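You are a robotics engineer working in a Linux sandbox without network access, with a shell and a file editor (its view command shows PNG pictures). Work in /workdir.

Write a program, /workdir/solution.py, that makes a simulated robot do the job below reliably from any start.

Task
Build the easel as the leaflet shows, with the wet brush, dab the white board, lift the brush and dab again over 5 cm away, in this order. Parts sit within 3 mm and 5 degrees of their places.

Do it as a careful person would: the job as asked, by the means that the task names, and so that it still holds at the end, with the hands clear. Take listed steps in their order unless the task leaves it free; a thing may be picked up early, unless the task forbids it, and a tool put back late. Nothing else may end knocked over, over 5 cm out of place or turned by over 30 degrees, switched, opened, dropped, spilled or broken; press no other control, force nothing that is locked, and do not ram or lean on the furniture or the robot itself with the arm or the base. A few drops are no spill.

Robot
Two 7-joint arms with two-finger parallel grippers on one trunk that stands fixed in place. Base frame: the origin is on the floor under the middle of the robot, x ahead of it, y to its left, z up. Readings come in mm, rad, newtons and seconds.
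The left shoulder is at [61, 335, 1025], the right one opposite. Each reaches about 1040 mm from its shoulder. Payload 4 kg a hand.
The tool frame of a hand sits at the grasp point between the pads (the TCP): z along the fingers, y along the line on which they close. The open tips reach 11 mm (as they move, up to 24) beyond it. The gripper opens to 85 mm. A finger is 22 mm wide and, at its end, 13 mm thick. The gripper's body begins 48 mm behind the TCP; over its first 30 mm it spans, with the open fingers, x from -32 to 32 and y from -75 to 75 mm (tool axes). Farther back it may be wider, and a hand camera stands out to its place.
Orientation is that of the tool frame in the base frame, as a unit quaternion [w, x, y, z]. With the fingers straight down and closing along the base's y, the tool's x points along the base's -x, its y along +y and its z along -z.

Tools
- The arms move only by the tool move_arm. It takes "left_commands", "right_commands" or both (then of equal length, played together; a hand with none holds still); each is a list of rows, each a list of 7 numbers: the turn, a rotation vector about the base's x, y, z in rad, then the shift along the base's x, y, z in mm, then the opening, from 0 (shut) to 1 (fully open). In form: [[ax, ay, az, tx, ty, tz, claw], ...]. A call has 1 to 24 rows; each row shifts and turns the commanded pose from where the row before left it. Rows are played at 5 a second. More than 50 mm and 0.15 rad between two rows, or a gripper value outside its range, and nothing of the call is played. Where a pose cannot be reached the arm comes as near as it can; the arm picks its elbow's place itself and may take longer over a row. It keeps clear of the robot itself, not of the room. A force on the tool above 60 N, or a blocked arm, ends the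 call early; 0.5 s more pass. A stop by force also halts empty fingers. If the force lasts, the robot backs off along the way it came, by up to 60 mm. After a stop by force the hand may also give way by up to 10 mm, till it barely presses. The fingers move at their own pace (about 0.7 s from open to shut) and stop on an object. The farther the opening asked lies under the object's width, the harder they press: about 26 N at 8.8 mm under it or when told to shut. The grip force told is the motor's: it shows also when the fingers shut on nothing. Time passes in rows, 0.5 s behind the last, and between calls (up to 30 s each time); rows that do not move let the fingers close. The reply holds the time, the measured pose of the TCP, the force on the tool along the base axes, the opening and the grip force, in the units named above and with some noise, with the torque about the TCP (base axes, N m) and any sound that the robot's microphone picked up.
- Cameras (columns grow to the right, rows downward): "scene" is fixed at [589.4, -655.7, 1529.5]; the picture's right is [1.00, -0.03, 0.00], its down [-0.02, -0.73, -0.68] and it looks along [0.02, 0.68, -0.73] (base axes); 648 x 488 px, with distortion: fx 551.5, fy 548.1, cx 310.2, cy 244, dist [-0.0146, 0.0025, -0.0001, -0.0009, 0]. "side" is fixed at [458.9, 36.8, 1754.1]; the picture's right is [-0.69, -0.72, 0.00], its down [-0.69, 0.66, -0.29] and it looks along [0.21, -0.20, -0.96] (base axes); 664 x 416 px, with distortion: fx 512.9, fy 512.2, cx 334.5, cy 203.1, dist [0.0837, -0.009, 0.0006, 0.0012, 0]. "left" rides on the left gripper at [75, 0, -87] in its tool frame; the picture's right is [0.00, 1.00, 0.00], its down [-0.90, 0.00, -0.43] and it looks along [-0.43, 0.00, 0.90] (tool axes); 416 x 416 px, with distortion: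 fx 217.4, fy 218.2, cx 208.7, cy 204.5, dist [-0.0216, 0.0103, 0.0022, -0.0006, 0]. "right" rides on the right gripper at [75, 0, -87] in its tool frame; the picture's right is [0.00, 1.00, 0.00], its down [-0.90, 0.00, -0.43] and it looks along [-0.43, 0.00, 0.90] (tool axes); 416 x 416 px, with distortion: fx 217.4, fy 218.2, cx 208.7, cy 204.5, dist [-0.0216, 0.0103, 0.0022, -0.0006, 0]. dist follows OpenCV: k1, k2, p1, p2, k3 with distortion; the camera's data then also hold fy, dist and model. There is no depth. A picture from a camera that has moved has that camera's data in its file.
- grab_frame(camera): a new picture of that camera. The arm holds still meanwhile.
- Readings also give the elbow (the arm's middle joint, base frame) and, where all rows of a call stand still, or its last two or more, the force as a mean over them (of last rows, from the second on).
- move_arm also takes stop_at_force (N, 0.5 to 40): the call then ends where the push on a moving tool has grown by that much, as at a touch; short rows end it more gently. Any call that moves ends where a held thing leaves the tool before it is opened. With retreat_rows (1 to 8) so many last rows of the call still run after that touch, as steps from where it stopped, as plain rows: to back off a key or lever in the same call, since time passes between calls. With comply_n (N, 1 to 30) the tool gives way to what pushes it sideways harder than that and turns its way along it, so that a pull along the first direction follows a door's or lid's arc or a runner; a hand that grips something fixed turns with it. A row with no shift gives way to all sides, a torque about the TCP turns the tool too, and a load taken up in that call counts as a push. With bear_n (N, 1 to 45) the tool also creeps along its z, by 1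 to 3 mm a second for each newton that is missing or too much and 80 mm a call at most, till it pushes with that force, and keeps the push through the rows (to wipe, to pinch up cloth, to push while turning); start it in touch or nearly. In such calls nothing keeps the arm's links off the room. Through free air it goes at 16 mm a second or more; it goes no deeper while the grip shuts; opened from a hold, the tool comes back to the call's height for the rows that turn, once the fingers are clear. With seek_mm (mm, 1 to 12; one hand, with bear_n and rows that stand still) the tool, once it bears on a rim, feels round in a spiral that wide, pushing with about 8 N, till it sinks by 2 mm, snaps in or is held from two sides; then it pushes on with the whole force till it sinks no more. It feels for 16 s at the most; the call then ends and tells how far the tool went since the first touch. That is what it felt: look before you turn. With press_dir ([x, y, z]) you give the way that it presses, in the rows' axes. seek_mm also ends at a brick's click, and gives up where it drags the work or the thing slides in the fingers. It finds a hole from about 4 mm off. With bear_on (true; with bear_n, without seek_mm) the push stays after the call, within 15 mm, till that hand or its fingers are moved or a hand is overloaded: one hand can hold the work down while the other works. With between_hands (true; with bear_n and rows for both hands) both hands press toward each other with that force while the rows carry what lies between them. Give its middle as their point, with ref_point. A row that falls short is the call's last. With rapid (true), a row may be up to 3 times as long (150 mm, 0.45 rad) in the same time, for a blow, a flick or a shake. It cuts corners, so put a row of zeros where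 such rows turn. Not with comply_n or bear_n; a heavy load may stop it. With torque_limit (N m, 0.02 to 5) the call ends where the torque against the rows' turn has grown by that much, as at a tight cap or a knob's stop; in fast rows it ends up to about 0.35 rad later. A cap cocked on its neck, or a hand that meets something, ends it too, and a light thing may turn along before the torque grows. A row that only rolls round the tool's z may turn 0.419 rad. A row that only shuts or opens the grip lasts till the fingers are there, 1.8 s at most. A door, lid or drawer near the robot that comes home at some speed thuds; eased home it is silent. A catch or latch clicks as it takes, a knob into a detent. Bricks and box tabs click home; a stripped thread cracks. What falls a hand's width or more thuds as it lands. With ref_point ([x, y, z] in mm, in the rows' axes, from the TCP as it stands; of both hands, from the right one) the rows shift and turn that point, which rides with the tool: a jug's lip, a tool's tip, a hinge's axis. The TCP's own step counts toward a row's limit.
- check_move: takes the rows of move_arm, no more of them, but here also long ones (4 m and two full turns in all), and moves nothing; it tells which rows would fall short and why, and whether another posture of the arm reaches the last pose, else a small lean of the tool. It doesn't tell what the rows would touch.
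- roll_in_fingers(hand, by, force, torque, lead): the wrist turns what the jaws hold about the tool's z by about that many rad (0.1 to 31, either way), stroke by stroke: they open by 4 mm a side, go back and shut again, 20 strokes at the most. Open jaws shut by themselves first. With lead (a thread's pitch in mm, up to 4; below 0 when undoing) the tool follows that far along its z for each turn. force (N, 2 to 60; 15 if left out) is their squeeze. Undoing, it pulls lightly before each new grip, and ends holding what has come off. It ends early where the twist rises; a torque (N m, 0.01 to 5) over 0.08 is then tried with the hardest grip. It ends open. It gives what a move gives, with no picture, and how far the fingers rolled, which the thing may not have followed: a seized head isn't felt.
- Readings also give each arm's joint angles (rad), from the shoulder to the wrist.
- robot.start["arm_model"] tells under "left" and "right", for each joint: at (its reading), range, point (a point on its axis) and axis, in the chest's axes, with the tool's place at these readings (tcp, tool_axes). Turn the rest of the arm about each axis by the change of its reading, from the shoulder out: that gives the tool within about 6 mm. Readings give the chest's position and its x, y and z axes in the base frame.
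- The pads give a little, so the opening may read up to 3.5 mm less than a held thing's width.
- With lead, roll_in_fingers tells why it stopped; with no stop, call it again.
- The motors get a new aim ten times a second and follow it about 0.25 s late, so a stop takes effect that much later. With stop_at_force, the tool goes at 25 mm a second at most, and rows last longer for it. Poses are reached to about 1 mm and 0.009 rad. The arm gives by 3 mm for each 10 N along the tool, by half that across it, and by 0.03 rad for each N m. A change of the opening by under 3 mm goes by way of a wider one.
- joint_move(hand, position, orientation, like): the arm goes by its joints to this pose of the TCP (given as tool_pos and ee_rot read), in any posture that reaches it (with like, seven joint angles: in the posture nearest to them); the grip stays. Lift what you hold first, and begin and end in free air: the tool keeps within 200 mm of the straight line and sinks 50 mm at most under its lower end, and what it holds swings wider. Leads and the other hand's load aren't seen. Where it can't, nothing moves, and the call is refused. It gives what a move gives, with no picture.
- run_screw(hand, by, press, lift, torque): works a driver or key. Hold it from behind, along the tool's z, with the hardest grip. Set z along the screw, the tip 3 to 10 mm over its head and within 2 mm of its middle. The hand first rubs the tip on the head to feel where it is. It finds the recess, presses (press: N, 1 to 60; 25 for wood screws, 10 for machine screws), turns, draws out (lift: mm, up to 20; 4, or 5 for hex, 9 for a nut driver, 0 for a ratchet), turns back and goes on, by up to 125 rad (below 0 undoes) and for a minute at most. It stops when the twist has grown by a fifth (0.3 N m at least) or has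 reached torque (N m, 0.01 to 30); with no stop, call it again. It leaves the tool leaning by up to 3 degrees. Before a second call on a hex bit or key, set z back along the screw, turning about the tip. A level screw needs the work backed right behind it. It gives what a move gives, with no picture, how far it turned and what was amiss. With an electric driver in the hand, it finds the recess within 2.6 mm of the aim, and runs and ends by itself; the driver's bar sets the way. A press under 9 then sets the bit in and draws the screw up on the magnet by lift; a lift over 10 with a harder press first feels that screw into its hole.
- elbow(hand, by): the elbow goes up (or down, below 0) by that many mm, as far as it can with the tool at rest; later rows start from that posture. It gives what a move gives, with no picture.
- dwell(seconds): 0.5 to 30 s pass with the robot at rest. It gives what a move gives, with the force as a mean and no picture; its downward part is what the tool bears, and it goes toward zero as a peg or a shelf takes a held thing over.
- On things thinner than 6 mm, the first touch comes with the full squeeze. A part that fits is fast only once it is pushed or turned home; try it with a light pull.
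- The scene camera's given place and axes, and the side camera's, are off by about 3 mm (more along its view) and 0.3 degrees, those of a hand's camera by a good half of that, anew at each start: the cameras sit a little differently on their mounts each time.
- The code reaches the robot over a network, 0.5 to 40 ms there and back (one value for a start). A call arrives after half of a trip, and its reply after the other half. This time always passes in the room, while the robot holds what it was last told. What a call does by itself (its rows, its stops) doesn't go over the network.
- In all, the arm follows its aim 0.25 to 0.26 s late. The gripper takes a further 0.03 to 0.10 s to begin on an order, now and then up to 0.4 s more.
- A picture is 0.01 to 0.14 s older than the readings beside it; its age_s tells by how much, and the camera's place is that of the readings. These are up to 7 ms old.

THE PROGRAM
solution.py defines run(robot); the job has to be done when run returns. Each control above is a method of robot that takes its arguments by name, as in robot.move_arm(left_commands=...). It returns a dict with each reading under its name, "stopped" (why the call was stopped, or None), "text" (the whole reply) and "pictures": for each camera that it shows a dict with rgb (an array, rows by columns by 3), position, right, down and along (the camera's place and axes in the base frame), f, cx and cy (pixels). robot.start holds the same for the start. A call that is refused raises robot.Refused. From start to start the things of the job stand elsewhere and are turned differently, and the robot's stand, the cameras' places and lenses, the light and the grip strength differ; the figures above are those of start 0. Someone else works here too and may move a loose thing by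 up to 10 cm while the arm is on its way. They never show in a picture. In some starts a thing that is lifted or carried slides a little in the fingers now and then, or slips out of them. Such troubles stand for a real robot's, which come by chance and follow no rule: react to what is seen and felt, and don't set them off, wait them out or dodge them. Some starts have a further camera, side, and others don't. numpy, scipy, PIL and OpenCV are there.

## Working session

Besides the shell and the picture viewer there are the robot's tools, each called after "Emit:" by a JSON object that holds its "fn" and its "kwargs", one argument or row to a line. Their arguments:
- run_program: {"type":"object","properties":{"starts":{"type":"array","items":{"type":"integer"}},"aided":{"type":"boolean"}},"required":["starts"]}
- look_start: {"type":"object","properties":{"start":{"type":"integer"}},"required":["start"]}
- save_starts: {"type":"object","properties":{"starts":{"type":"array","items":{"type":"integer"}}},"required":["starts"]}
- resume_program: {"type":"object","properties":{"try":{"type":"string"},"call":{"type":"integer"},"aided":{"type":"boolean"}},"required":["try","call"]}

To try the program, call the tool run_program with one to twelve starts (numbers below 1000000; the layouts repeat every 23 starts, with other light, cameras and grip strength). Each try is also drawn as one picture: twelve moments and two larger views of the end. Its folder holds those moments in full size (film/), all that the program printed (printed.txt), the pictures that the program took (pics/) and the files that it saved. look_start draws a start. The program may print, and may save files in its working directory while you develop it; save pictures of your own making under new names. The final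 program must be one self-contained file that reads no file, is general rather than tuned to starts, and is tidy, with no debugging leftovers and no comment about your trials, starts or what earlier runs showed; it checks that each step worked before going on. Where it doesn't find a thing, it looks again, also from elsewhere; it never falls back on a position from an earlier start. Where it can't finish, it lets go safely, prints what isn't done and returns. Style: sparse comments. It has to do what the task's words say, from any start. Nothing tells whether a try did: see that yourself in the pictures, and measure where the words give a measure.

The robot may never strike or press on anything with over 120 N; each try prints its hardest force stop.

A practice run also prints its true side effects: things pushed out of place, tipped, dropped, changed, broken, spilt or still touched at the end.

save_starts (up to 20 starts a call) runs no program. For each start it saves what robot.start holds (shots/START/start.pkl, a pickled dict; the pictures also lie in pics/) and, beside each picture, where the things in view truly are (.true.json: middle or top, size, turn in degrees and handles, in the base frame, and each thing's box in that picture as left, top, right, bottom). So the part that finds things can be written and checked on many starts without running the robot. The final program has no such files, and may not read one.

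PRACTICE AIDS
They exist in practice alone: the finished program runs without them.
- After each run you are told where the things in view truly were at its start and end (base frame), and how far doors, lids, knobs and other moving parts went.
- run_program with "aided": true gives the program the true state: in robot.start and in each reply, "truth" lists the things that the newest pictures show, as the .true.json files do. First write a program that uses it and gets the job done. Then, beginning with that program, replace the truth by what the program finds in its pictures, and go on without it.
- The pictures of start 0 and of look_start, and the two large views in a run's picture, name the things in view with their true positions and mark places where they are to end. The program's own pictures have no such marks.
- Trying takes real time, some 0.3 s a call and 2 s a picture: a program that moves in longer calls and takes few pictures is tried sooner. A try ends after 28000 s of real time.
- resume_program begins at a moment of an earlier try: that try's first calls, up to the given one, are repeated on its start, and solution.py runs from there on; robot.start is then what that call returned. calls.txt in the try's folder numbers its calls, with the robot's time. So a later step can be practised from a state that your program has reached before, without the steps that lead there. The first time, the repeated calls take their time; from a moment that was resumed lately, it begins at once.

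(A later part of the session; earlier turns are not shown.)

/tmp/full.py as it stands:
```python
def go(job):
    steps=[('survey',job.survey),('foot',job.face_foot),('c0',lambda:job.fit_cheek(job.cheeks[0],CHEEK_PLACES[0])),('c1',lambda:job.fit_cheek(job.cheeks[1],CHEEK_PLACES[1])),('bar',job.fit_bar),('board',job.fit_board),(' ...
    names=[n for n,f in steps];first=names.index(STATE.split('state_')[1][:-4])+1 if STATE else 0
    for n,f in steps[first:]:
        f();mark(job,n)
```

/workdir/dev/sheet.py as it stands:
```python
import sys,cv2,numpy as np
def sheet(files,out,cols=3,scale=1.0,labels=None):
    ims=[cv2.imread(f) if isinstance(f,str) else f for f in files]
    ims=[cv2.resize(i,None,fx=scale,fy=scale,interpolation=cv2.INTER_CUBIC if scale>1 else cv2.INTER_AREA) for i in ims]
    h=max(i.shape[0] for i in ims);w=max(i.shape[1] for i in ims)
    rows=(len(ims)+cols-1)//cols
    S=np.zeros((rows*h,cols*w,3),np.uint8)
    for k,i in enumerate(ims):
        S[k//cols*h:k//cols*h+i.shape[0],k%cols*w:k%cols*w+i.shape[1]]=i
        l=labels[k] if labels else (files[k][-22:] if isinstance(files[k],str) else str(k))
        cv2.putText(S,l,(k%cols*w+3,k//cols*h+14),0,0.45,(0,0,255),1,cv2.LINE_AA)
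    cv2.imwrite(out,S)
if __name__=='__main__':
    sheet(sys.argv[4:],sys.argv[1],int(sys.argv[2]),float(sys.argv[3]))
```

```bash
cd /workdir; sed -n 1,300p src/h_hands.py
```

```text
    def azimuth(self, thing):
        """The direction of a thing's own y, in degrees."""
        return wrap(yaw_of(thing.T) + np.pi / 2) / DEG

    def group_of(self, thing):
        return next((group for group in self.groups if thing in group), None)

    def inspect(self, thing):
        """A picture from the arm on the thing's side."""
        if self.group_of(thing) is self.group_of(self.tray):
            self.left.opening = 85
            return [self.look_from(self.left, self.tray.at(-15, 0, 70), 250, self.azimuth(self.tray) - 40, 55)]
        middle = thing.at(thing.shape.centre)
        arm = self.left if middle[1] > 0 else self.right
        toward = middle - arm.chain.shoulder
        tall = middle[2] > self.world.table + 60
        view = self.look_from(arm, middle, 320 if tall else 280, np.arctan2(toward[1], toward[0]) / DEG, 45 if tall else 65)
        self.park(arm)
        return [view]

    def post(self, arm, thing, base):
        """Set the arm where it can watch the thing come to its place; the brush's rest needs no watcher."""
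        if base is self.foot:
            aside, dip, reach = thing.way.watch
            spot = apply(base.T @ thing.place, (0, 70, 0) if thing is self.brush else 0.6 * thing.shape.centre + Z * 30)
            self.aim_camera(arm, spot, reach, self.azimuth(base) - aside * np.sign(arm.chain.shoulder[1]), dip)

    def both_views(self):
        return [self.world.look(arm.side) for arm in self.world.arms]

    def settle_in_slot(self, thing, views):
        """Fit a part that may lean either way in its slot."""
        start, best = thing.T, (-1, None)
        for lean in (0, -0.08, 0.08):
            thing.T = start @ turn(Y * lean, Z * 6)
            best = max(best, (fit([[thing]], views, IN_SLOT, reaches=(4, 3, 2)), thing.T), key=lambda pair: pair[0])
            if best[0] > 0.8:
                break
        thing.T = best[1]
        print("   slot", thing.name, round(best[0], 2), xyz(inv(start) @ thing.T))

    def check_load(self, arm, views):
        """Measure how the thing sits in the fingers."""
        thing = arm.load
        start, best = thing.T, (-1, None)
        freedom = IN_HAND if abs(thing.grip[1, 0]) > 0.99 else FREE
        for sink, spin in sorted(itertools.product((0, 8, 17, 28), np.arange(-4, 5) * 0.12), key=lambda p: p[0] + 50 * abs(p[1])):
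            thing.move(shift(-Z * sink) @ turn(arm.T[:3, 1] * spin, arm.T[:3, 3] + 14 * arm.T[:3, 2]) @ start)
            best = max(best, (fit([[thing]], views, freedom, reaches=(6, 4, 3, 2, 2)), thing.T), key=lambda pair: pair[0])
            if best[0] > 0.62:
                break
        thing.move(best[1])
        print("   load", thing.name, round(best[0], 2), xyz(inv(start) @ thing.T), np.array(thing.matches).ravel().round())

    def locate(self, thing):
        """Find a part that has come loose: back in its slot, or wherever else it has ended up."""
        world, spot = self.world, thing.at(thing.shape.centre)
        print("   locate", thing.name, spot)
        if self.group_of(thing):
            self.group_of(thing).remove(thing)
        for arm in world.arms:
            arm.opening = arm.opening if arm.clearance(arm.q) < 30 else 85
            self.park(arm)
        views, (home, slot) = world.overview(), thing.home
        for reach, azimuths in ((420, (0, 55)), (300, (-10, 60)), (450, (25,)), (280, (20, 70))):
            spot = np.array([max(spot[0], world.edge + 60), spot[1], world.table + 20])
            for arm in world.arms:
                for azimuth in azimuths:
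                    with suppress(NoWay):
                        views.append(self.look_from(arm, spot, reach, -np.sign(arm.chain.shoulder[1]) * azimuth, 60))
                arm.opening = 85
                self.park(arm)
            best = -np.inf, 0, thing.T
            for thing.T in [home[0].T @ slot, thing.T] + fallen_poses(thing, views[-8:], world):
                share = fit([[thing]], views, FREE, reaches=(5, 4, 3, 2, 2))
                best = max(best, (np.sum(thing.matches, 0) @ (1, -0.4), share, thing.T), key=lambda entry: entry[0])
                print("     try", round(share, 2), np.sum(thing.matches, 0).round(), thing.at(thing.shape.centre), thing.T[:3, 0], thing.T[:3, 2])
            _, share, thing.T = best
            moved = np.linalg.norm((thing.at(thing.shape.centre) - spot)[:2])
            spot = thing.at(thing.shape.centre)
            if share > 0.5 and moved < 60:
                offset, angle = distance(thing.T, home[0].T @ slot)
                if offset < 5 and angle < 7 * DEG:
                    home.append(thing)
                return
        raise Trouble(f"the {thing.name} has fallen and was not found")

    # ------------------------------------------------------------ taking hold

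    def reach_for(self, thing, holds, base, places):
        """Bring an open hand before the thing, for the easiest hold that also serves at one of the places, if any are given."""
        group = self.group_of(thing) or [thing]
        options = list(itertools.product(holds, places or [None]))
        picks = np.array([thing.T @ turn(Z * hold.twist) @ inv(hold.grip) for hold, _ in options])
        puts = np.array([base.T @ place @ inv(hold.grip) for hold, place in options]) if places else picks
        lift = self.lift(thing)

        def check(i, q):
            hold, place = options[i]
            q = arm.passable(q, [picks[i] @ BACK, picks[i]], hold.opening, thing, thing.T)
            q = arm.passable(q, [picks[i], lift @ picks[i]], hold.span, thing, ignore=group[:1])
            if q is None or place is None:
                return q is not None
            if direct and arm.chain.follow(q, line(lift @ picks[i], lift @ puts[i], 35, 0.12)) is None:
                return False
            return arm.serves(q_put[i], thing, hold.grip, base.T @ place)

        plans = []
        for arm in self.world.arms:
            q_put, strain = arm.chain.solve(puts)
            across = np.sign(arm.chain.shoulder[1]) * (thing.T[1, 3] - base.T[1, 3]) < 0
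            costs = ([hold.cost for hold, _ in options] + strain + arm.chain.solve(picks)[1] + 0.7 * across
                     + 0.3 * np.linalg.norm(gap(picks, puts)[:, :3], axis=1))
            plans += [(costs.min() + more + 3 * (not direct), direct, arm, q_put, np.where(costs < costs.min() + more + 1, costs, np.inf))
                      for more, direct in ((0, True), (1.5, True), (3, True), (0.5, False), (3, False), (9, False))]
        for cost, direct, arm, q_put, costs in sorted(plans, key=lambda plan: plan[0]):
            if np.isinf(cost):
                break
            self.park(arm.other)
            arm.opening = max(hold.opening for (hold, _), cost in zip(options, costs) if np.isfinite(cost))
            with suppress(NoWay):
                i = arm.travel(picks @ BACK, costs, margin=8, check=check)
                hold, thing.place = options[i]
                print("   hold", thing.name, arm.side, i, round(costs[i], 1), hold.twist / DEG, hold.span, arm.q)
                arm.set_opening(hold.opening)
                return arm, hold
        raise NoWay(f"the {thing.name} is out of reach")

    def lift(self, thing):
        return shift(thing.T[:3, 2] * thing.way.lift if self.group_of(thing) else Z * 45)

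    def shut_on(self, arm, thing, hold):
        """Go in and shut the fingers on the thing; if that fails, come out again."""
        goal = thing.T @ turn(Z * hold.twist) @ inv(hold.grip)
        arm.move(goal @ BACK @ shift(Z * 15))
        blocked = arm.move(goal, stop_at_force=5)
        if hold.press and not blocked:
            arm.move(goal @ shift(Z * hold.press), step=1, stop_at_force=2)
        print("   approach", blocked, xyz(inv(goal) @ arm.T), arm.force)
        if not blocked:
            arm.set_opening(0)
            print("   width", arm.width, arm.force)
            if abs(arm.width - hold.span) < 2 + 0.1 * hold.span:
                return True
            arm.set_opening(hold.opening)
        arm.move(goal @ BACK)
        return False

    def still_there(self, thing, views):
        group = self.group_of(thing)
        if group and not self.stayed(group, views):
            return False
        share = fit([[thing]], views, FREE / 4, reaches=(3, 2, 2))
        print("   there", thing.name, round(share, 2), np.sum(thing.matches, 0).round())
        if share < 0.3 and np.sum(thing.matches, 0)[1] > 40:
            self.locate(thing)
            return False
        return True

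    def take(self, thing, base, places):
        """Pick the thing up from where it is."""
        self.glance()
        for _ in range(5):
            group = self.group_of(thing)
            thing.home = thing.home or (group, inv(group[0].T) @ thing.T)
            views = self.inspect(thing)
            if not self.still_there(thing, views):
                continue
            if thing is self.board:
                thing.T = min((thing.T @ turn(axis * np.pi, thing.shape.centre) for axis in (0 * X, X, Y, Z)),
                              key=lambda T: -T[2, 2] - T[0, 0])
            try:
                arm, hold = self.reach_for(thing, [hold for hold in thing.way.holds() if group is thing.home[0] or not hold.twist], base, places)
            except NoWay:
                arm, hold = self.reach_for(thing, thing.way.other_holds(), base, None)
            if thing.place is not None:
                with suppress(NoWay):
                    self.post(arm.other, thing, base)
            views.append(self.world.look(arm.side))
            if self.still_there(thing, views[-1:]):
                fit([[thing]], views, FREE / 4, reaches=(3, 2, 2))
                if self.shut_on(arm, thing, hold):
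                    break
        else:
            raise Trouble(f"the {thing.name} could not be picked up")
        lift = self.lift(thing)
        if group:
            carry(group, thing.T @ turn(Z * hold.twist) @ inv(thing.T) @ group[0].T)
            group.remove(thing)
        arm.take_up(thing, hold.grip)
        blocked = arm.move(lift @ arm.aim, stop_at_force=15)
        print("   lifted", blocked, arm.width, arm.force)
        if blocked:
            self.let_go(arm)
            self.locate(thing)
            raise Trouble(f"the {thing.name} is stuck")

    def hand_over(self, thing, base, places):
        """Pass the thing to the other hand, in a hold that serves at its place if there is one."""
        world, giver, taker = self.world, thing.holder, thing.holder.other
        theirs = hand_balls(giver.width + 12)

        def has_room(hold):
            ours = hand_balls(hold.opening)
            apart = cdist(apply(inv(hold.grip), ours[:, :3]), apply(inv(thing.grip), theirs[:, :3]))
            return (apart - ours[:, 3:] - theirs[:, 3]).min() > 8

        def merit(hold):
            q, strain = taker.chain.solve([base.T @ place @ inv(hold.grip) for place in places])
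            costs = [s for place, p, s in zip(places, q, strain) if s < 10 and taker.serves(p, thing, hold.grip, base.T @ place)]
            return hold.cost + min(costs, default=20)

        def check(i, q):
            pick = spots[i] @ inv(hold.grip)
            if taker.passable(q_take[i], [pick, pick @ BACK], hold.opening, thing, spots[i]) is None:
                return False
            (these, radii), (those, sizes) = giver.chain.balls(q, theirs), taker.chain.balls(q_take[i], hand_balls(hold.opening))
            return (cdist(these, those) - radii[:, None] - sizes).min() > 6

        self.park(taker)
        middles = lattice(world.edge + np.array([70, 170]), (-180, -60, 60, 180), world.table + np.array([130, 250]))
        spots = np.array([pose(middles[i % len(middles)], R) @ shift(-thing.shape.centre)
                          for i, R in enumerate(Rotation.random(900, random_state=0).as_matrix())])
        holds = [hold for hold in thing.way.holds() + thing.way.other_holds() if not hold.twist and not hold.press and has_room(hold)]
        for hold in sorted(holds, key=merit)[:6]:
            q_take, strain = taker.chain.solve(spots @ inv(hold.grip))
            with suppress(NoWay):
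                giver.travel(spots @ inv(thing.grip), strain + (spots[:, 2, 3] - world.table) / 200, margin=20, check=check)
                print("   hand over", merit(hold), thing.T, giver.q)
                taker.opening = hold.opening
                for back in (BACK @ BACK, BACK):
                    taker.travel([thing.T @ inv(hold.grip) @ back], margin=3)
                    self.check_load(giver, self.both_views())
                if self.shut_on(taker, thing, hold):
                    opening = giver.width + 12
                    taker.take_up(giver.unload(), hold.grip)
                    giver.set_opening(opening)
                    giver.move(giver.aim @ BACK)
                    self.park(giver)
                    return
            self.park(taker)
        raise Trouble(f"the {thing.name} cannot be passed to the other hand")

    def get(self, thing, base, places):
        """End up holding the thing so that it can be brought to one of the places on the base."""
        if not thing.holder:
            self.take(thing, base, places)
            if thing.place is not None:
                return
        for _ in range(3):
            arm = thing.holder
            q, strain = arm.chain.solve([base.T @ place @ inv(thing.grip) for place in places])
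            for i in np.argsort(strain):
                if abs(thing.grip[1, 0]) > 0.9 and strain[i] < 5 and arm.serves(q[i], thing, thing.grip, base.T @ places[i]):
                    thing.place = places[i]
                    return
            self.hand_over(thing, base, places)
        raise Trouble(f"no hold on the {thing.name} serves")

    def let_go(self, arm):
        arm.unload()
        arm.set_opening(arm.width + (11 if arm.width < 8 else 15))
        arm.move(arm.aim @ BACK)

    # ------------------------------------------------------------ putting in place

    def bring(self, thing, base, goals, costs, ends):
        """Carry the thing to one of the goals, from which it can go on to its end, and have the other hand watch."""
        arm = thing.holder
        back = inv(thing.grip)
        for last in (False, True):
            try:
                i = arm.travel(goals @ back, costs, 0 if last else 3, lambda i, q: arm.chain.follow(q, [ends[i] @ back]) is not None)
                break
            except NoWay:
                if last:
                    raise
                self.park(arm.other)
        self.post(arm.other, thing, base)
        return i

    def misplacement(self, thing, base):
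        """How the thing is turned (degrees) and its middle shifted from its place, in its own axes."""
        middle = shift(thing.shape.centre)
        return gap(middle, inv(base.T @ thing.place) @ thing.T @ middle) / np.repeat([DEG, 1], 3)

    def seat(self, thing, group):
        """Lower the held thing into its place on the first of the group, and let go once it is seen to be there."""
        arm, base, way = thing.holder, group[0], thing.way

        def above(x, y, height, entry=way.entry):
            return base.T @ shift(x, y, 0) @ entry @ thing.place @ shift(Z * height)

        def lower(goal, step, force):
            return arm.move(goal @ inv(thing.grip), step=step, stop_at_force=force)

        def height():
            return apply(inv(base.T @ thing.place), thing.T[:3, 3])[2]
```

```bash
cd /workdir; sed -n 301,560p src/h_hands.py; cat dev/full.py; cat dev/mk.sh; ls dev
```

```text
        def views():
            return self.both_views() if base is self.foot else self.world.overview() + [self.world.look(arm.side)]

        hover = None
        for x, y in [(0, 0)] * 3 + way.misses * 2:
            if hover is None:
                hovers = np.array([above(*hover) for hover in way.hovers])
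                hover = hovers[self.bring(thing, base, hovers, np.arange(len(hovers)), [above(0, 0, 0)] * len(hovers))]
            seen = views()
            if not self.stayed(group, seen):
                hover = None
                continue
            self.check_load(arm, seen)
            if not lower(above(x, y, way.depth + 5), 5, 5):
                print("   above", self.misplacement(thing, base))
                stopped = lower(above(x, y, -3), 2, way.force)
                print("   down", bool(stopped), self.misplacement(thing, base), arm.force)
                if thing is self.bar and height() < 14:
                    self.draw_bar_in(arm, height, above(0, 0, 0, np.eye(4)) @ inv(thing.grip))
                if thing in self.cheeks and height() < 3.5:
                    arm.move(shift(-Z * 8) @ arm.aim, step=1, stop_at_force=12)
                if height() < 3.5:
                    self.check_load(arm, views())
                    print("   seated", self.misplacement(thing, base), arm.force)
                    if (np.abs(self.misplacement(thing, base)) < way.slack).all():
                        break
            rise = max(way.depth + 5 - height(), 8)
            arm.move(shift(base.T[:3, :3] @ thing.place[:3, 2] * rise) @ arm.aim, step=4, comply_n=1.5)
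            lower(hover, 10, 10)
        else:
            raise Trouble(f"the {thing.name} does not go into its place")
        self.let_go(arm)
        thing.T = base.T @ thing.place
        group.append(thing)
        return views()

    def draw_bar_in(self, arm, height, upright):
        """Draw the bar lightly forward over the cheeks till it drops into their slots, and press it home.

        Drawn the other way, it would tip them.
        """
        forward = -self.foot.T[:3, 1]
        for _ in range(6):
            if height() < 8.3 or arm.force @ forward < -5:
                break
            arm.play([shift(forward * 0.4 * k) @ arm.aim for k in (1, 2, 3, 4)], settle=0, bear_n=3, press_dir=[0, 0, -1])
            print("   draw", xyz(inv(self.foot.T) @ self.bar.T), arm.force)
        if height() < 8.3:
            goal = turn(gap(arm.aim, upright)[:3], self.bar.at(0, 0, 10)) @ arm.aim
            arm.play(line(arm.aim, goal, 1, 0.02), settle=6, bear_n=7, comply_n=1.5, press_dir=[0, 0, -1])
            print("   pressed", xyz(inv(self.foot.T) @ self.bar.T), arm.force)

    def sits_well(self, thing, base, views):
        """Whether the pictures show the thing at its place; if they do not, its pose is what they show."""
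        share = fit([[thing]], views, FREE / 2, reaches=(4, 3, 2, 2))
        off = np.abs(self.misplacement(thing, base))
        print("   verify", thing.name, round(share, 2), np.sum(thing.matches, 0).round(), self.misplacement(thing, base))
        limits = (8, 180, 8, 8, 20, 8) if thing is self.brush else (4, 4, 4, 2.8, 2.3, 3.2)
        if share > 0.35 and (off < limits).all():
            thing.T = base.T @ thing.place
            return True
        return False

    def install(self, thing, base, places):
        """Bring the thing from wherever it is to one of the places on the base."""
        group = self.group_of(base)
        self.get(thing, base, places)
        arm = thing.holder
        views = self.seat(thing, group)
        self.stayed(group, views)
        if not self.sits_well(thing, base, views):
            for each in (arm.other, arm):
                self.park(each)
            thing.T = base.T @ thing.place
            if not self.sits_well(thing, base, self.inspect(thing) + self.world.overview() + views):
                raise Trouble(f"the {thing.name} is not in its place")

    # ------------------------------------------------------------ turning the foot

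    def face_foot(self):
        """Slide the foot round between both hands till its front faces the robot."""
        world = self.world
        for stroke in range(12):
            self.glance()
            keep_off = [(self.bar.at(-68, 0, 0), 96, 40), (self.bar.at(68, 0, 0), 96, 40), (self.brush.at(0, 0, 0), 165, 12)]
            path = foot_path(world, self.foot, keep_off, 5 + stroke)
            if len(path) == 1:
                return
            for steps, presses in strokes(world, self.foot, path)[:40:3]:
                with suppress(NoWay):
                    self.slide(path[:steps + 1], presses)
                    break
            else:
                break
            self.stayed(self.easel, self.inspect(self.foot) + world.overview())
            print("   foot", steps, len(path) - 1, xyz(self.foot.T), xyz(inv(path[steps]) @ self.foot.T))
        raise Trouble("the foot could not be turned to face the robot")

    def slide(self, path, presses):
        foot, arms = self.foot, self.world.arms
        for arm, press in zip(arms, presses):
            arm.opening = 0
            arm.travel([shift(Z * 40) @ foot.T @ press], margin=6, check=lambda i, q: arm.chain.follow(q, path @ press) is not None)
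        if self.stayed(self.easel, [self.world.look(arm.side) for arm in arms]):
            if not any(arm.move(foot.T @ press, step=5, stop_at_force=8) for arm, press in zip(arms, presses)):
                self.squeeze([path[0]] * 6)
                places = [path[0]] + [T for A, B in zip(path, path[1:]) for T in line(A, B, 6, 0.05)]
                for i in range(0, len(places) - 1, 24):
                    if not self.squeeze(places[i:i + 25]):
                        break
                self.part_hands()
            for arm in arms:
                arm.move(shift(Z * 40) @ arm.T)
        for arm in arms:
            arm.opening = 85
            self.park(arm)

    def squeeze(self, places):
        """Carry the foot through the poses, pressed between the hands; says whether that went through."""
        foot, right, places = self.foot, self.right, np.array(places)
        rows, before = np.c_[gap(places[:-1], places[1:]), np.zeros(len(places) - 1)].tolist(), right.T
        reply = right.call("move_arm", left_commands=rows, right_commands=rows, between_hands=True, bear_n=18,
                           ref_point=(foot.at(0, 0, 29) - right.T[:3, 3]).tolist())
        self.left.aim = self.left.T
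        print("   squeeze", reply["stopped"], self.left.force, right.force)
        if np.any(rows):
            moved = right.T @ inv(before) @ foot.T
            foot.T = flat(*moved[:2, 3], self.world.table, yaw_of(moved))
        return not reply["stopped"] and distance(foot.T, places[-1])[0] < 15

    def part_hands(self):
        """Ease the hands apart till neither presses on the foot."""
        left, right = self.world.arms
        out = unit((left.T - right.T)[:3, 3] * (1, 1, 0))
        for _ in range(12):
            free = max(abs(arm.force @ out) for arm in (left, right)) < 2
            rows = [[[0, 0, 0, *step, 0], [0] * 7] for step in (4 * out, -4 * out)]
            left.call("move_arm", left_commands=rows[0], right_commands=rows[1])
            right.aim = right.T
            print("   part", left.force, right.force, np.linalg.norm((left.T - right.T)[:3, 3]).round(1))
            if free:
                return
        raise Trouble("the hands do not come off the foot")

    # ------------------------------------------------------------ painting

    def dab(self):
        """Touch the board with the brush, well away from any earlier mark, till a mark shows there."""
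        brush, foot = self.brush, self.foot
        across = self.marks[0][1] + 70 if self.marks else -35
        angles = lattice((0, 15, -15, 30, -30), (10, 25, -5))

        def poses(off):
            return np.array([foot.T @ dab_pose(across, off, *pair) for pair in angles])

        self.get(brush, foot, [dab_pose(0, 20, azimuth, dip) for azimuth, dip in ((0, 10), (25, 10), (-25, 10), (0, -5))])
        arm, depths = brush.holder, [1.5, 3, 4.5, 6.5]
        for _ in range(8):
            i = self.bring(brush, foot, poses(30), np.abs(angles - (0, 10)).sum(1) / 30, poses(-5))
            views = self.both_views()
            if not self.stayed(self.easel, views):
                continue
            self.check_load(arm, views)
            arm.move(poses(6)[i] @ inv(brush.grip))
            # The board gives way at a touch too light to feel, so the brush goes in by measure.
            stopped = arm.move(poses(-depths.pop(0))[i] @ inv(brush.grip), step=1, stop_at_force=2)
            print("   dab", stopped, apply(inv(self.board.T), brush.at(0, TIP, 0)), arm.force)
            arm.move(poses(40)[i] @ inv(brush.grip))
            mark = self.paint_mark(self.world.look(arm.other.side), across)
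            print("   mark", mark)
            if mark is not None and all(np.linalg.norm(mark - other) > 55 for other in self.marks):
                self.marks.append(mark)
                return
            if not depths:
                break
        raise Trouble("the brush leaves no mark on the board")

    def paint_mark(self, view, across):
        """Where on the board's face a blue mark shows near that spot, if one does."""
        steps = np.arange(-12, 12.1, 0.5)
        spots = lattice(-2.3, across + steps, DAB_HEIGHT + steps)
        points = apply(self.foot.T @ BOARD_PLACE, spots)
        seen = np.isinf(view.depth(points - view.T[:3, 3], [self.brush])) & (sample(view.free, view.project(points)) > 0.9)
        r, _, b = sample(view.rgb, view.project(points)).T
        cool = (b - r) / (b + r + 0.05)
        paint = seen & (cool > np.median(cool) + 0.12)
        print("   paint", seen.mean().round(2), paint.sum(), np.median(cool).round(2), cool[seen].max(initial=0).round(2))
        return spots[paint].mean(0) if paint.sum() >= 12 else None

    # ------------------------------------------------------------ the whole job

    def check_easel(self):
        """Draw the hands back and see that every part still sits at its place."""
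        views = []
        for arm in self.world.arms:
            self.park(arm)
        for arm in self.world.arms:
            side = np.sign(arm.chain.shoulder[1])
            views.append(self.look_from(arm, self.foot.at(0, 0, 90), 300, self.azimuth(self.foot) - 65 * side, 45))
            self.park(arm)
        self.stayed(self.easel, views)
        amiss = [part.name for part in self.easel[1:] if not self.sits_well(part, self.foot, views)]
        if amiss:
            print(f"Not done: the {' and the '.join(amiss)} did not stay in place.")

    def steps(self):
        fit_to_foot = partial(self.install, base=self.foot)
        return [("find the things", self.survey),
                ("turn the foot to face the robot", self.face_foot),
                ("fit the first cheek", partial(fit_to_foot, self.cheeks[0], places=CHEEK_PLACES[:1])),
                ("fit the second cheek", partial(fit_to_foot, self.cheeks[1], places=CHEEK_PLACES[1:])),
                ("fit the cross bar", partial(fit_to_foot, self.bar, places=BAR_PLACES)),
                ("set the board on the easel", partial(fit_to_foot, self.board, places=[BOARD_PLACE])),
                ("dab the board", self.dab),
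                ("dab the board again", self.dab),
                ("put the brush back", partial(self.install, self.brush, self.rest, [BRUSH_PLACE])),
                ("check the easel", self.check_easel)]

    def attempt(self, step):
        """Carry out a step; after a mishap, take stock and begin it again."""
        for tries_left in range(4, -1, -1):
            try:
                return step()
            except (Trouble, self.world.robot.Refused) as trouble:
                print(f"Setback: {trouble}.")
                print("   ", _tb.format_exc())
                if isinstance(trouble, Slipped):
                    trouble.arm.set_opening(20)
                    trouble.arm.move(trouble.arm.aim @ BACK, stop_at_force=8)
                    trouble.thing.T = shift(Z * (self.world.table - trouble.thing.at(trouble.thing.shape.centre)[2] + 60)) @ trouble.thing.T
                    self.locate(trouble.thing)
                if not tries_left:
                    raise

    def stand_down(self):
        """Set down what is held, in its holder if that can be done, and draw the hands back."""
        for arm in self.world.arms:
            with suppress(Trouble, self.world.robot.Refused):
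                if arm.load:
                    home, arm.load.place = arm.load.home
                    self.seat(arm.load, home)
            with suppress(Trouble, self.world.robot.Refused):
                if arm.load:
                    drop = apply(arm.load.T, arm.load.shape.corners)[:, 2].min() - self.world.table
                    arm.move(shift(-Z * (drop + 3)) @ arm.aim, step=5, stop_at_force=4)
                    self.let_go(arm)
                self.park(arm)


def run(robot):
    job = Job(robot)
    steps = job.steps()
    for done, (_, step) in enumerate(steps):
        try:
            job.attempt(step)
        except (Trouble, robot.Refused) as trouble:
            job.stand_down()
            print(f"Stopped, as {trouble}. Not done: {'; '.join(name for name, _ in steps[done:])}.")
            return
NAMES='survey foot c0 c1 bar board d0 d1 back check'.split()
def go(job):
    for n,(_,f) in zip(NAMES,job.steps()):
        job.attempt(f);mark(job,n)
#!/bin/bash
# mk.sh script [state call]
cd /workdir; (cat src/*.py dev/harness.py $1; echo "STATE,CALL='$2',${3:-0}") > solution.py; python -m pyflakes solution.py 2>/dev/null | grep -v "imported but unused\|redefinition"; python -m py_compile solution.py
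all.sh
base.py
ev.py
fake.py
fin.py
full.py
geo.py
harness.py
ls.py
mk.sh
off.py
p.sh
path.py
plan.py
plan1.py
sheet.py
spy.py
sub.py
vt.py
```

```bash
cd /workdir; cat dev/harness.py dev/path.py dev/off.py; python dev/path.py 035_start14 134 140 cheek 2>&1 | head -80; sed -n 134,142p runs/035_start14/calls.txt | cut -c1-200
```

```text
import pickle as _pk, time as _time, os as _os, glob as _glob, traceback as _tb
np.set_printoptions(precision=2,suppress=True,linewidth=200)
World.debug=[]
import builtins as _b
def print(*a,**k):
    with open('debug.txt','a') as f: _b.print(*a,file=f,**k)
class Spy:
    def __init__(s,r): s.r=r;s.start=r.start;s.Refused=r.Refused;s.log=[('start',{},r.start)];s.n=0;s.t=0
    def __getattr__(s,n):
        if n.startswith('__'): raise AttributeError(n)
        def f(**k):
            s.n+=1;r=getattr(s.r,n)(**k);s.log.append((n,k,r));s.t=r.get('t',s.t);return r
        return f
def xyz(T): return np.r_[T[:3,3],yaw_of(T)/DEG,rotvec(turn(-Z*yaw_of(T))[:3,:3]@T[:3,:3])[:2]/DEG]
_spy=None
_KINDS=dict(FOOT=FOOT,CHEEK=CHEEK,BAR=BAR,BOARD=BOARD,TRAY=TRAY,BLOCK=BLOCK,BRUSH=BRUSH,REST=REST,CHEEK_WAY=CHEEK_WAY,BAR_WAY=BAR_WAY,BOARD_WAY=BOARD_WAY,BRUSH_WAY=BRUSH_WAY)
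class _P(_pk.Pickler):
    def persistent_id(s,o):
        if o is _spy: return 'robot'
        if isinstance(o,type) and globals().get(o.__name__) is o and o.__module__==Job.__module__: return 'c:'+o.__name__
        for k,v in _KINDS.items():
            if o is v: return 'c:'+k
    def reducer_override(s,o):
        if type(o).__module__==Job.__module__ and not isinstance(o,type) and hasattr(o,'__dict__') and not callable(o): return object.__new__,(type(o),),o.__dict__
        return NotImplemented
class _U(_pk.Unpickler):
    def persistent_load(s,p): return _spy if p=='robot' else globals()[p[2:]]
def dump(o,name):
    with open(name+'.pkl','wb') as f: _P(f).dump(o)
def undump(f): return _U(open(f,'rb')).load()
def mark(job,name):
    dump(job,'state_'+name);print(f'== {name} call {_spy.n} t {_spy.t:.0f} cpu {_time.process_time():.0f}',World.debug[:] or '');World.debug.clear()
def tr(name):
    for e in _spy.log[::-1]:
        t=[(t['centre'],t['yaw'],t['tilt']) for t in e[2].get('truth',[]) if t['name']==name]
        if t: return t
_look=World.look
_views=[]
def _keep(s,name):
    v=_look(s,name);v.name=name;v.i=_spy.n;v.raw=_spy.log[-1][2]['pictures'][name]['rgb'];return v
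World.look=_keep
def run(robot):
    global _spy
    _spy=Spy(robot)
    try:
        if STATE:
            job=undump(_glob.glob('/workdir/runs/'+STATE)[0]);_spy.n=CALL
            if 'left_tool_pos' in robot.start:
                for a in job.world.arms: a.read(robot.start);a.aim=getattr(a,'aim',a.T)
        else: job=Job(_spy)
        go(job)
    except Exception as e: print(_tb.format_exc());_b.print('FAIL',repr(e),'>'.join(f.name for f in _tb.extract_tb(e.__traceback__)[2:]))
    finally:
        _pk.dump(_spy.log,open('log.pkl','wb'));mark(job,'end')
# path.py RUN from to : hand poses and calls
exec(open('/workdir/dev/off.py').read())
log=pickle.load(open(glob.glob(f'/workdir/runs/{sys.argv[1]}*')[0]+'/log.pkl','rb'));a,b=int(sys.argv[2]),int(sys.argv[3]);full=len(sys.argv)>4
def TT(r,s): return pose(r[s+'_tool_pos'],Rotation.from_quat(np.roll(r[s+'_ee_rot'],-1)).as_matrix())
R=None
for i,(n,k,r) in enumerate(log):
    if a<=i<=b:
        if n=='grab_frame': print(i,n,k,[(t['name'],t['centre'],t['yaw'],t['tilt']) for t in r.get('truth',[]) if full and sys.argv[4] in t['name']])
        else:
            for s in('left','right'):
                if s+'_commands' in k or k.get('hand')==s:
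                    rows=np.array(k.get(s+'_commands',[[0]*7]));T=TT(r,s)
                    print(i,n,s,len(rows),{x:y for x,y in k.items() if 'commands' not in x},'t',r['t'],T[:3,3].round(),'z',T[:3,2].round(2),'w',r[s+'_gripper_width'],'F',r[s+'_force'],str(r['stopped'])[:70])
                    if full and len(rows)>6: print((TT(R,s)[:3,3]+np.cumsum(rows[:,3:6],0))[::2].round().astype(int).T)
    if 'left_tool_pos' in r: R=r
# offline harness: rebuild Views from a run's log.pkl
import sys,pickle,glob,time,os
sys.path.insert(0,'/workdir/dev')
from sheet import sheet
open('/tmp/all.py','w').write(''.join(open(f).read() for f in sorted(glob.glob('/workdir/src/*.py'))));exec(compile(open('/tmp/all.py').read(),'/tmp/all.py','exec'))
np.set_printoptions(precision=2,suppress=True,linewidth=200)
class R0:
    def __init__(s,start): s.start=start
if 'World' not in globals():
  class World:
    def __init__(s,robot):
        s.things=[];s.table=740.
        s.arms=[Arm(robot,k,s) for k in ('left','right')];s.arms[0].other,s.arms[1].other=s.arms[::-1]
        s.cameras={'left':Camera(.2,2),'right':Camera(.2,2),'scene':Camera(.3,3),'side':Camera(.3,3)}
def replay(run):
    run=glob.glob(f'/workdir/runs/{run}*')[0]
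    log=pickle.load(open(run+'/log.pkl','rb'));w=World(R0(log[0][2]));V=[];truth={}
    for i,(n,k,r) in enumerate(log):
        if 'left_tool_pos' in r:
            for a in w.arms: a.read(r)
        for t in r.get('truth',[]): truth[(t['name'],tuple(t['centre']))]=t
        if n in('grab_frame','start'):
            for c,p in r['pictures'].items():
                if n=='start' and c in('left','right'): continue
                v=View(p,w.cameras[c],w);v.name=c;v.i=i;v.raw=p['rgb'];V.append(v)
    T={}
    for (n,c),t in truth.items(): T.setdefault(n,[]).append(t)
    return w,V,T,log
def P(t,z,d=0): return flat(*t['centre'][:2],z,(t['yaw']+d)*DEG)
def xyz(T): return np.r_[T[:3,3],yaw_of(T)/DEG,rotvec(turn(-Z*yaw_of(T))[:3,:3]@T[:3,:3])[:2]/DEG]
def draw(v,things,k=4,pad=12,reach=2,others=None,size=None):
    pts=np.vstack([v.project(apply(v.place(t),t.shape.corners)) for t in things]);h,w=v.raw.shape[:2]
    a=np.clip(pts.min(0)-pad,0,(w-8,h-8)).astype(int);b=np.clip(pts.max(0)+pad,a+8,(w,h)).astype(int)
    if size: k=size/max(b-a)
    im=cv2.resize(v.raw[a[1]:b[1],a[0]:b[0],::-1],None,fx=k,fy=k,interpolation=cv2.INTER_CUBIC)
    for t in things:
        p,g,o,s,pl=v.edges(t,reach);s=s/pl
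        if not len(p): continue
        u=v.project(p);n=unit(v.project(p+unit(g)*.1)-u)
        for ui,ni,oi,si in zip(u,n,o,s):
            q=((ui-a+.5)*k-.5)*16;cv2.circle(im,tuple(int(x) for x in q),20,(0,200,0) if si>.3 and abs(oi)<1 else (0,0,255),-1,cv2.LINE_AA,4)
    return im
def rect(v,T,ax,xr,yr,res,off=0,step=10):
    import geo
    xs=np.arange(xr[0],xr[1],res);ys=np.arange(yr[1],yr[0],-res);E=np.eye(3)
    Pn=xs[None,:,None]*E[ax[0]]+ys[:,None,None]*E[ax[1]]+off*E[3-ax[0]-ax[1]]
    uv=v.project(apply(T,Pn)).astype(np.float32)
    return geo.grid(cv2.remap(v.raw,uv[...,0],uv[...,1],cv2.INTER_CUBIC),xr,yr,res,step)[...,::-1].copy()
import json
def loadview(f,w):
    p=json.load(open(f[:-4]+'.json'));p['rgb']=cv2.imread(f)[...,::-1].copy();n=f[:-4].split('_')[-1]
    arms,w.arms=w.arms,[];v=View(p,w.cameras[n],w);w.arms=arms;v.name=n;v.raw=p['rgb'];return v
def cal(run):
    w,V,T,log=replay(run);foot=Thing('foot',FOOT,P(T['easel foot'][-1],740));H=[v for v in V if v.name in('left','right')]
    fit([[foot]],H,np.array([.001,.001,.1,10,10,3]),[w.cameras['left'],w.cameras['right']]);w.things.append(foot)
    return w,H,T,foot
World.debug=[]
def groups(z=740):
    mk=lambda n,s,x,h:Thing(n,s,shift(x,0,z+h))
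    return [[mk('foot',FOOT,0,0)],[mk('tray',TRAY,0,0),mk('c0',CHEEK,-42,6),mk('c1',CHEEK,0,6),mk('bar',BAR,42,9)],[mk('block',BLOCK,0,0),mk('board',BOARD,0,6)],[mk('rest',REST,0,0),mk('brush',BRUSH,0,28)]]
def hmap(w):
    im=cv2.applyColorMap(np.uint8(np.clip(w.heights*1.3+40*(w.heights>0),0,255)),cv2.COLORMAP_JET);im[w.heights==0]=255;im=cv2.resize(im,None,fx=4,fy=4,interpolation=0)
    for t in w.things:
        p=cv2.convexHull(np.int32(((apply(t.T,t.shape.corners)-w.origin)[:,[1,0]]/CELL+.5)*4));cv2.polylines(im,[p],True,(0,0,0),1)
    e=int(((w.edge-w.origin[0])/CELL+.5)*4);im[e]=0
    return im[::-1,::-1].copy()
def layout(s):
    import geo
    T=geo.truth(s)
    for o in (s+23,):
        if os.path.exists(f'/workdir/shots/{o}'):
            for k,v in geo.truth(o).items(): T.setdefault(k,v)
    G=groups();carry(G[0],P(T['easel foot'][0],740))
    b=T['cross bar'][0] if 'cross bar' in T else None
    c=T['easel cheek'];yaw=c[0]['yaw'];c=max(c,key=lambda t:-t['centre'][1]);
    if len(T['easel cheek'])<2 and b: carry(G[1],P(b,740,-90)@shift(-42,0,0))
    else: carry(G[1],P(c,740)@shift(0,-1,0))
    carry(G[2],P(T['white board'][0],740,90));carry(G[3],P(T["wet brush"][0],740,-90))
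    return G,T
def loadjob(f):
    "state pickle -> job (no robot)"
    g=globals()
    if '_U' not in g: exec(open('/workdir/dev/harness.py').read().split('def mark')[0].replace('def print(','def _dprint('),g)
    return undump(glob.glob('/workdir/runs/'+f)[0])
def rerun(job,run,lo=0,hi=9999,names=None):
    "views of a run's log, made with the job's world"
    log=pickle.load(open(glob.glob(f'/workdir/runs/{run}*')[0]+'/log.pkl','rb'));w=job.world;V=[]
    for i,(n,k,r) in enumerate(log):
        if i>hi: break
        if 'left_tool_pos' in r:
            for a in w.arms: a.read(r)
        if n=='grab_frame' and i>=lo:
            for c,p in r['pictures'].items():
                if names and c not in names: continue
                v=View(p,w.cameras[c],w);v.name=c;v.i=i;v.raw=p['rgb'];V.append(v)
    return V,log
134 move_arm left 2 {} t 306.4 [601. 293. 862.] z [ 0.59  0.13 -0.79] w 13.7 F [0.4, -0.3, -0.5] None
135 move_arm left 4 {'stop_at_force': 5} t 309.0 [627. 298. 826.] z [ 0.6   0.12 -0.79] w 13.7 F [0.7, 0.5, 0.1] None
136 move_arm left 1 {} t 310.3 [627. 298. 826.] z [ 0.6   0.12 -0.79] w 5.0 F [-0.5, 0.5, -0.6] None
137 move_arm left 4 {'stop_at_force': 15} t 313.4 [626. 298. 887.] z [ 0.6   0.12 -0.79] w 4.7 F [0.2, 0.6, -0.5] None
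138 elbow left 1 {'hand': 'left', 'by': 52.36882890076413} t 315.2 [626. 298. 887.] z [ 0.6   0.12 -0.79] w 4.7 F [-0.5, 0.0, -1.5] None
139 move_arm left 8 {} t 324.1 [598.  61. 880.] z [ 0.58 -0.14 -0.8 ] w 0.0 F [-0.2, -0.7, -0.4] stopped in row 8 (left hand): the held thing left the tool; the comman
[[623 615 607 599]
 [264 196 127  59]
 [886 885 883 882]]
140 move_arm left 1 {} t 325.2 [598.  61. 880.] z [ 0.58 -0.14 -0.8 ] w 20.3 F [1.4, -0.2, -0.1] None
134 306.4 s move_arm
135 309.0 s move_arm
136 310.3 s move_arm
137 313.4 s move_arm
138 315.2 s elbow
139 324.1 s move_arm
140 325.2 s move_arm
141 328.4 s move_arm
142 334.1 s move_arm
```

```bash
cd /workdir; cat dev/ev.py; ls runs | sed 's/_start.*//' | uniq -c | tr '\n' ' '; for r in 025 026 027 028 029 030 031 032 033 034; do python dev/ev.py $r 2>/dev/null | grep -v "moved\|^   \[" | cut -c1-110; done | head -150
```

```text
# what truly happened in aided runs: python dev/ev.py RUN...
exec(open('/workdir/dev/off.py').read())
def TT(r,s): return pose(r[s+'_tool_pos'],Rotation.from_quat(np.roll(r[s+'_ee_rot'],-1)).as_matrix())
for d in [d for run in sys.argv[1:] for d in sorted(glob.glob(f"/workdir/runs/{run}*"))]:
    log=pickle.load(open(d+'/log.pkl','rb'));last={};R=None;rel={};out=[];marks=[]
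    for l in open(d+'/debug.txt'):
        if l.startswith('== '): marks.append((int(l.split()[3]),l.split()[1]))
    ph=lambda i:next((n for c,n in marks if c>=i),'?')
    for i,(c,k,r) in enumerate(log):
        if 'left_tool_pos' in r:
            for s in('left','right'):
                if R and R[s+'_gripper_width']>3 and r[s+'_gripper_width']<1.5 and R[s+'_grasp_force']>10: out.append(f'{ph(i)}@{i} LOST {s} {str(r["stopped"])[:90]}')
            R=r
        tr={}
        for t in r.get('truth',[]): tr.setdefault(t['name'],[]).append(t)
        for n in('easel foot','easel parts holder','white board holder','brush rest','mixing slab'):
            if n in tr:
                t=tr[n][0];p=np.r_[t['centre'],t['yaw']]
                if n in last and np.abs(p-last[n]).max()>6 and not k.get('between_hands'): out.append(f'{ph(i)}@{i} {n} moved {p-last[n]}')
                last[n]=p
        for n in('easel cheek','cross bar','white board','wet brush'):
            for s in('left','right'):
                if n in tr and R[s+'_grasp_force']>10 and R[s+'_gripper_width']>3:
                    p=min((apply(inv(TT(R,s)),t['centre']) for t in tr[n]),key=np.linalg.norm)
                    if abs(p[1])<4 and np.linalg.norm(p)<125:
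                        if (s,n) in rel and np.linalg.norm(p-rel[s,n])>2.5: out.append(f'{ph(i)}@{i} {n} slid {(p-rel[s,n]).round(1)}')
                        if (s,n) not in rel or np.linalg.norm(p-rel[s,n])>2.5: rel[s,n]=p
                elif R[s+'_grasp_force']<5: rel.pop((s,n),None)
            if n in tr and n!='easel cheek':
                t=tr[n][0];p=np.r_[t['centre'],t['yaw']]
                if n in last and np.abs(p-last[n])[:3].max()>6 and all(R[s+'_grasp_force']<5 for s in('left','right')): out.append(f'{ph(i)}@{i} {n} moved {p-last[n]}')
                last[n]=p
    print(d.split('/')[-1],marks[-2:-1],*out,sep='\n   ')
      1 002       1 004       1 005       1 006       1 007       1 008       1 009       1 010       2 011       1 012       1 013       1 014       1 015       1 016       1 017       1 018       1 019       1 020       1 021       1 022       1 023       1 024       1 025       1 026       1 027       1 028       1 029       1 030       6 031      10 032       4 033       1 034       6 035 031_start0
   c0@94 easel cheek slid [-7.  -0.   8.4]
   c1@120 easel cheek slid [-3.6 -1.1  4.8]
   bar@147 cross bar slid [-0.4  0.1  4.1]
   d0@217 wet brush slid [-2.4 -1.   0.3]
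031_start1
031_start2
031_start3
   c0@84 easel cheek slid [-5.4 -0.7  8. ]
   c0@88 easel cheek slid [-3.9  0.1  5. ]
   end@138 LOST left stopped in row 3 (left hand): the held thing left the tool; the commanded pose is now the
031_start4
   c0@87 easel cheek slid [-3.7 -0.5  2.6]
   bar@142 cross bar slid [-0.5 -0.1  3. ]
031_start5
032_start10
   bar@202 cross bar slid [-0.1  0.7  3.1]
   board@235 white board slid [-4.6  0.1  1.3]
032_start11
   c0@108 easel cheek slid [ 2.1 -0.2  2.7]
   c0@110 easel cheek slid [3.9 0.1 9. ]
   c1@138 easel cheek slid [-2.7 -0.3  4.1]
   c1@139 easel cheek slid [-23.1   0.4  10.9]
   bar@202 cross bar slid [-0.1  0.7  3.3]
   bar@209 cross bar slid [-0.1 -0.2  4.3]
032_start12
032_start13
   end@111 LOST left stopped in row 13 (left hand): the held thing left the tool; the commanded pose is now th
032_start2
   end@132 easel cheek slid [-19.4   0.9  26.4]
032_start3
   bar@134 cross bar slid [-0.2  1.   2.5]
032_start5
   c0@97 easel cheek slid [-3.9 -0.1  4.8]
   board@191 white board slid [ 7.9 -1.   1.3]
   board@197 white board slid [ 5.7 -0.4  1.7]
   d1@246 wet brush slid [-2.5  1.2  0.1]
032_start7
   board@187 white board slid [-5.4  0.4  1.6]
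032_start8
032_start9
033_start10
033_start13
033_start2
033_start8
034_start10
   c0@151 easel cheek slid [-19.6   0.5  22.3]
   d0@285 wet brush slid [-2.4 -0.7 -0.8]
```

```bash
cd /workdir; python dev/path.py 032_start13 104 112 cheek 2>&1 | cut -c1-230; python dev/path.py 031_start3 135 139 cheek | cut -c1-230; python dev/path.py 035_start17 88 94 cheek | cut -c1-230;  python dev/path.py 035_start17 118 123 cheek | cut -c1-230; python dev/path.py 032_start11 136 140 cheek | cut -c1-230; python dev/path.py 034_start10 148 152 cheek | cut -c1-230; cat /tmp/plan.txt
```

```text
104 grab_frame {'camera': 'left'} [('easel cheek', [612.0, 242.0, 827.0], -88.0, 0), ('easel cheek', [613.0, 200.0, 827.0], -88.0, 0)]
105 move_arm left 16 {} t 251.4 [563. 239. 872.] z [ 0.61  0.03 -0.79] w 13.6 F [0.0, 0.3, -0.5] None
[[519 505 499 507 528 553 563 564]
 [325 332 344 353 348 319 278 239]
 [879 844 822 817 831 858 873 872]]
106 grab_frame {'camera': 'left'} [('easel cheek', [612.0, 242.0, 827.0], -88.0, 0), ('easel cheek', [613.0, 200.0, 827.0], -88.0, 0)]
107 move_arm left 2 {} t 253.2 [572. 240. 861.] z [ 0.6   0.02 -0.8 ] w 13.6 F [0.4, -0.6, 0.5] None
108 move_arm left 4 {'stop_at_force': 5} t 255.8 [599. 242. 825.] z [ 0.61  0.03 -0.79] w 13.6 F [0.3, 0.4, -0.1] None
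109 move_arm left 1 {} t 256.7 [599. 242. 825.] z [ 0.61  0.03 -0.79] w 4.9 F [-0.4, 0.4, 0.8] None
110 move_arm left 3 {'stop_at_force': 15} t 258.6 [598. 241. 855.] z [ 0.61  0.03 -0.79] w 4.9 F [0.0, -0.7, -0.2] None
111 move_arm left 24 {} t 268.7 [ 594.  242. 1077.] z [ 0.86  0.   -0.5 ] w 0.0 F [-0.8, -0.4, -0.2] stopped in row 13 (left hand): the held thing left the tool; the comma
[[ 598  597  596  596  595  594  592  582  561  531  491  438]
 [ 241  241  241  241  241  241  215  169  126   90   65   58]
 [ 875  915  954  994 1034 1074 1078 1045 1009  973  938  924]]
135 move_arm left 2 {} t 280.8 [663. 163. 834.] z [ 0.01 -0.06 -1.  ] w 16.2 F [-0.4, 0.8, 0.0] None
136 move_arm left 4 {'stop_at_force': 5} t 283.3 [661. 160. 789.] z [-0.   -0.05 -1.  ] w 16.2 F [0.1, -0.2, 0.4] None
137 move_arm left 1 {} t 284.4 [661. 160. 789.] z [-0.   -0.05 -1.  ] w 4.7 F [0.4, 0.7, -0.3] None
138 move_arm left 3 {'stop_at_force': 15} t 286.5 [662. 161. 818.] z [-0.   -0.05 -1.  ] w 0.0 F [0.3, -0.3, -0.5] stopped in row 3 (left hand): the held thing left the tool; the comman
88 grab_frame {'camera': 'left'} [('easel cheek', [674.0, 188.0, 827.0], -117.0, 0), ('easel cheek', [655.0, 150.0, 827.0], -117.0, 0)]
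89 move_arm left 2 {} t 211.7 [621. 168. 860.] z [ 0.54 -0.28 -0.8 ] w 13.8 F [-0.1, 0.9, 0.6] None
90 move_arm left 4 {'stop_at_force': 5} t 214.2 [644. 155. 824.] z [ 0.54 -0.28 -0.8 ] w 13.8 F [1.1, -0.9, -0.4] None
91 move_arm left 1 {} t 215.4 [644. 156. 824.] z [ 0.54 -0.28 -0.8 ] w 4.7 F [-0.2, -0.3, 0.3] None
92 move_arm left 4 {'stop_at_force': 15} t 218.5 [643. 155. 884.] z [ 0.54 -0.28 -0.8 ] w 4.7 F [0.6, -0.8, -0.2] None
93 move_arm left 13 {} t 223.1 [548. -86. 879.] z [ 0.59 -0.08 -0.8 ] w 4.7 F [0.3, 0.5, -0.5] None
[[631 614 598 596 588 561 547]
 [143 103  48  -6 -44 -72 -86]
 [896 901 883 884 893 885 881]]
94 grab_frame {'camera': 'left'} [('easel cheek', [674.0, 187.0, 827.0], -117.0, 0), ('easel cheek', [559.0, -88.0, 854.0], -98.0, 1)]
118 move_arm left 4 {'stop_at_force': 5} t 268.6 [662. 191. 824.] z [ 0.65 -0.31 -0.69] w 14.0 F [-0.9, -0.3, -0.2] None
119 move_arm left 1 {} t 269.7 [662. 192. 824.] z [ 0.65 -0.31 -0.69] w 5.1 F [0.2, 0.7, 0.1] None
120 move_arm left 4 {'stop_at_force': 15} t 272.9 [663. 193. 885.] z [ 0.65 -0.32 -0.69] w 4.9 F [0.5, -0.5, 0.1] None
121 move_arm left 12 {} t 277.2 [560.   1. 877.] z [ 0.71 -0.09 -0.7 ] w 4.9 F [-1.5, -0.3, 1.0] None
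[[651 627 609 588 558 560]
 [182 159 129  89  42   3]
 [896 919 909 877 880 879]]
122 move_arm left 2 {'stop_at_force': 10} t 278.1 [559.   5. 881.] z [ 0.71 -0.09 -0.7 ] w 4.9 F [-0.1, 0.2, -1.0] None
123 grab_frame {'camera': 'left'} [('easel cheek', [570.0, 3.0, 844.0], -97.0, 0), ('easel cheek', [560.0, -88.0, 828.0], -97.0, 0)]
136 move_arm left 3 {'stop_at_force': 15} t 311.9 [621. 234. 855.] z [ 0.56 -0.25 -0.79] w 4.7 F [-0.2, -0.4, -0.8] None
137 elbow left 1 {'hand': 'left', 'by': 34.053161243641625} t 314.1 [620. 233. 854.] z [ 0.56 -0.24 -0.79] w 4.7 F [1.1, -0.1, -0.6] None
138 move_arm left 24 {} t 324.7 [602. -66. 870.] z [ 0.6 -0.1 -0.8] w 4.7 F [-0.5, 0.2, -1.1] None
[[ 620  620  619  618  617  616  627  644  653  656  641  615]
 [ 219  190  161  133  106   79   42   -5  -52 -100 -109  -82]
 [ 869  900  931  962  991 1020 1017  982  944  904  881  873]]
139 move_arm left 4 {} t 326.0 [561. -27. 858.] z [ 0.59 -0.1  -0.8 ] w 4.7 F [0.0, -0.1, -0.5] None
140 move_arm left 2 {} t 326.9 [561. -26. 858.] z [ 0.59 -0.1  -0.8 ] w 4.7 F [-0.8, -0.3, 3.0] None
148 move_arm left 2 {} t 314.9 [638. 220. 855.] z [ 0.69 -0.2  -0.69] w 14.1 F [0.5, -0.1, 0.9] None
149 move_arm left 4 {'stop_at_force': 5} t 317.5 [672. 212. 825.] z [ 0.69 -0.21 -0.69] w 14.1 F [0.3, 0.3, 0.4] None
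150 move_arm left 1 {} t 318.4 [672. 212. 824.] z [ 0.69 -0.21 -0.69] w 4.7 F [-0.7, -0.3, -0.9] None
151 move_arm left 4 {'stop_at_force': 15} t 321.3 [671. 212. 879.] z [ 0.69 -0.21 -0.69] w 4.7 F [-0.2, -0.5, 0.6] None
152 move_arm left 14 {} t 326.9 [569.  -7. 882.] z [ 0.71 -0.1  -0.7 ] w 4.7 F [-1.0, 0.2, 0.0] None
[[670 658 632 608 604 597 568]
 [213 191 150 100  46  -5  -6]
 [899 906 880 866 886 909 880]]
```

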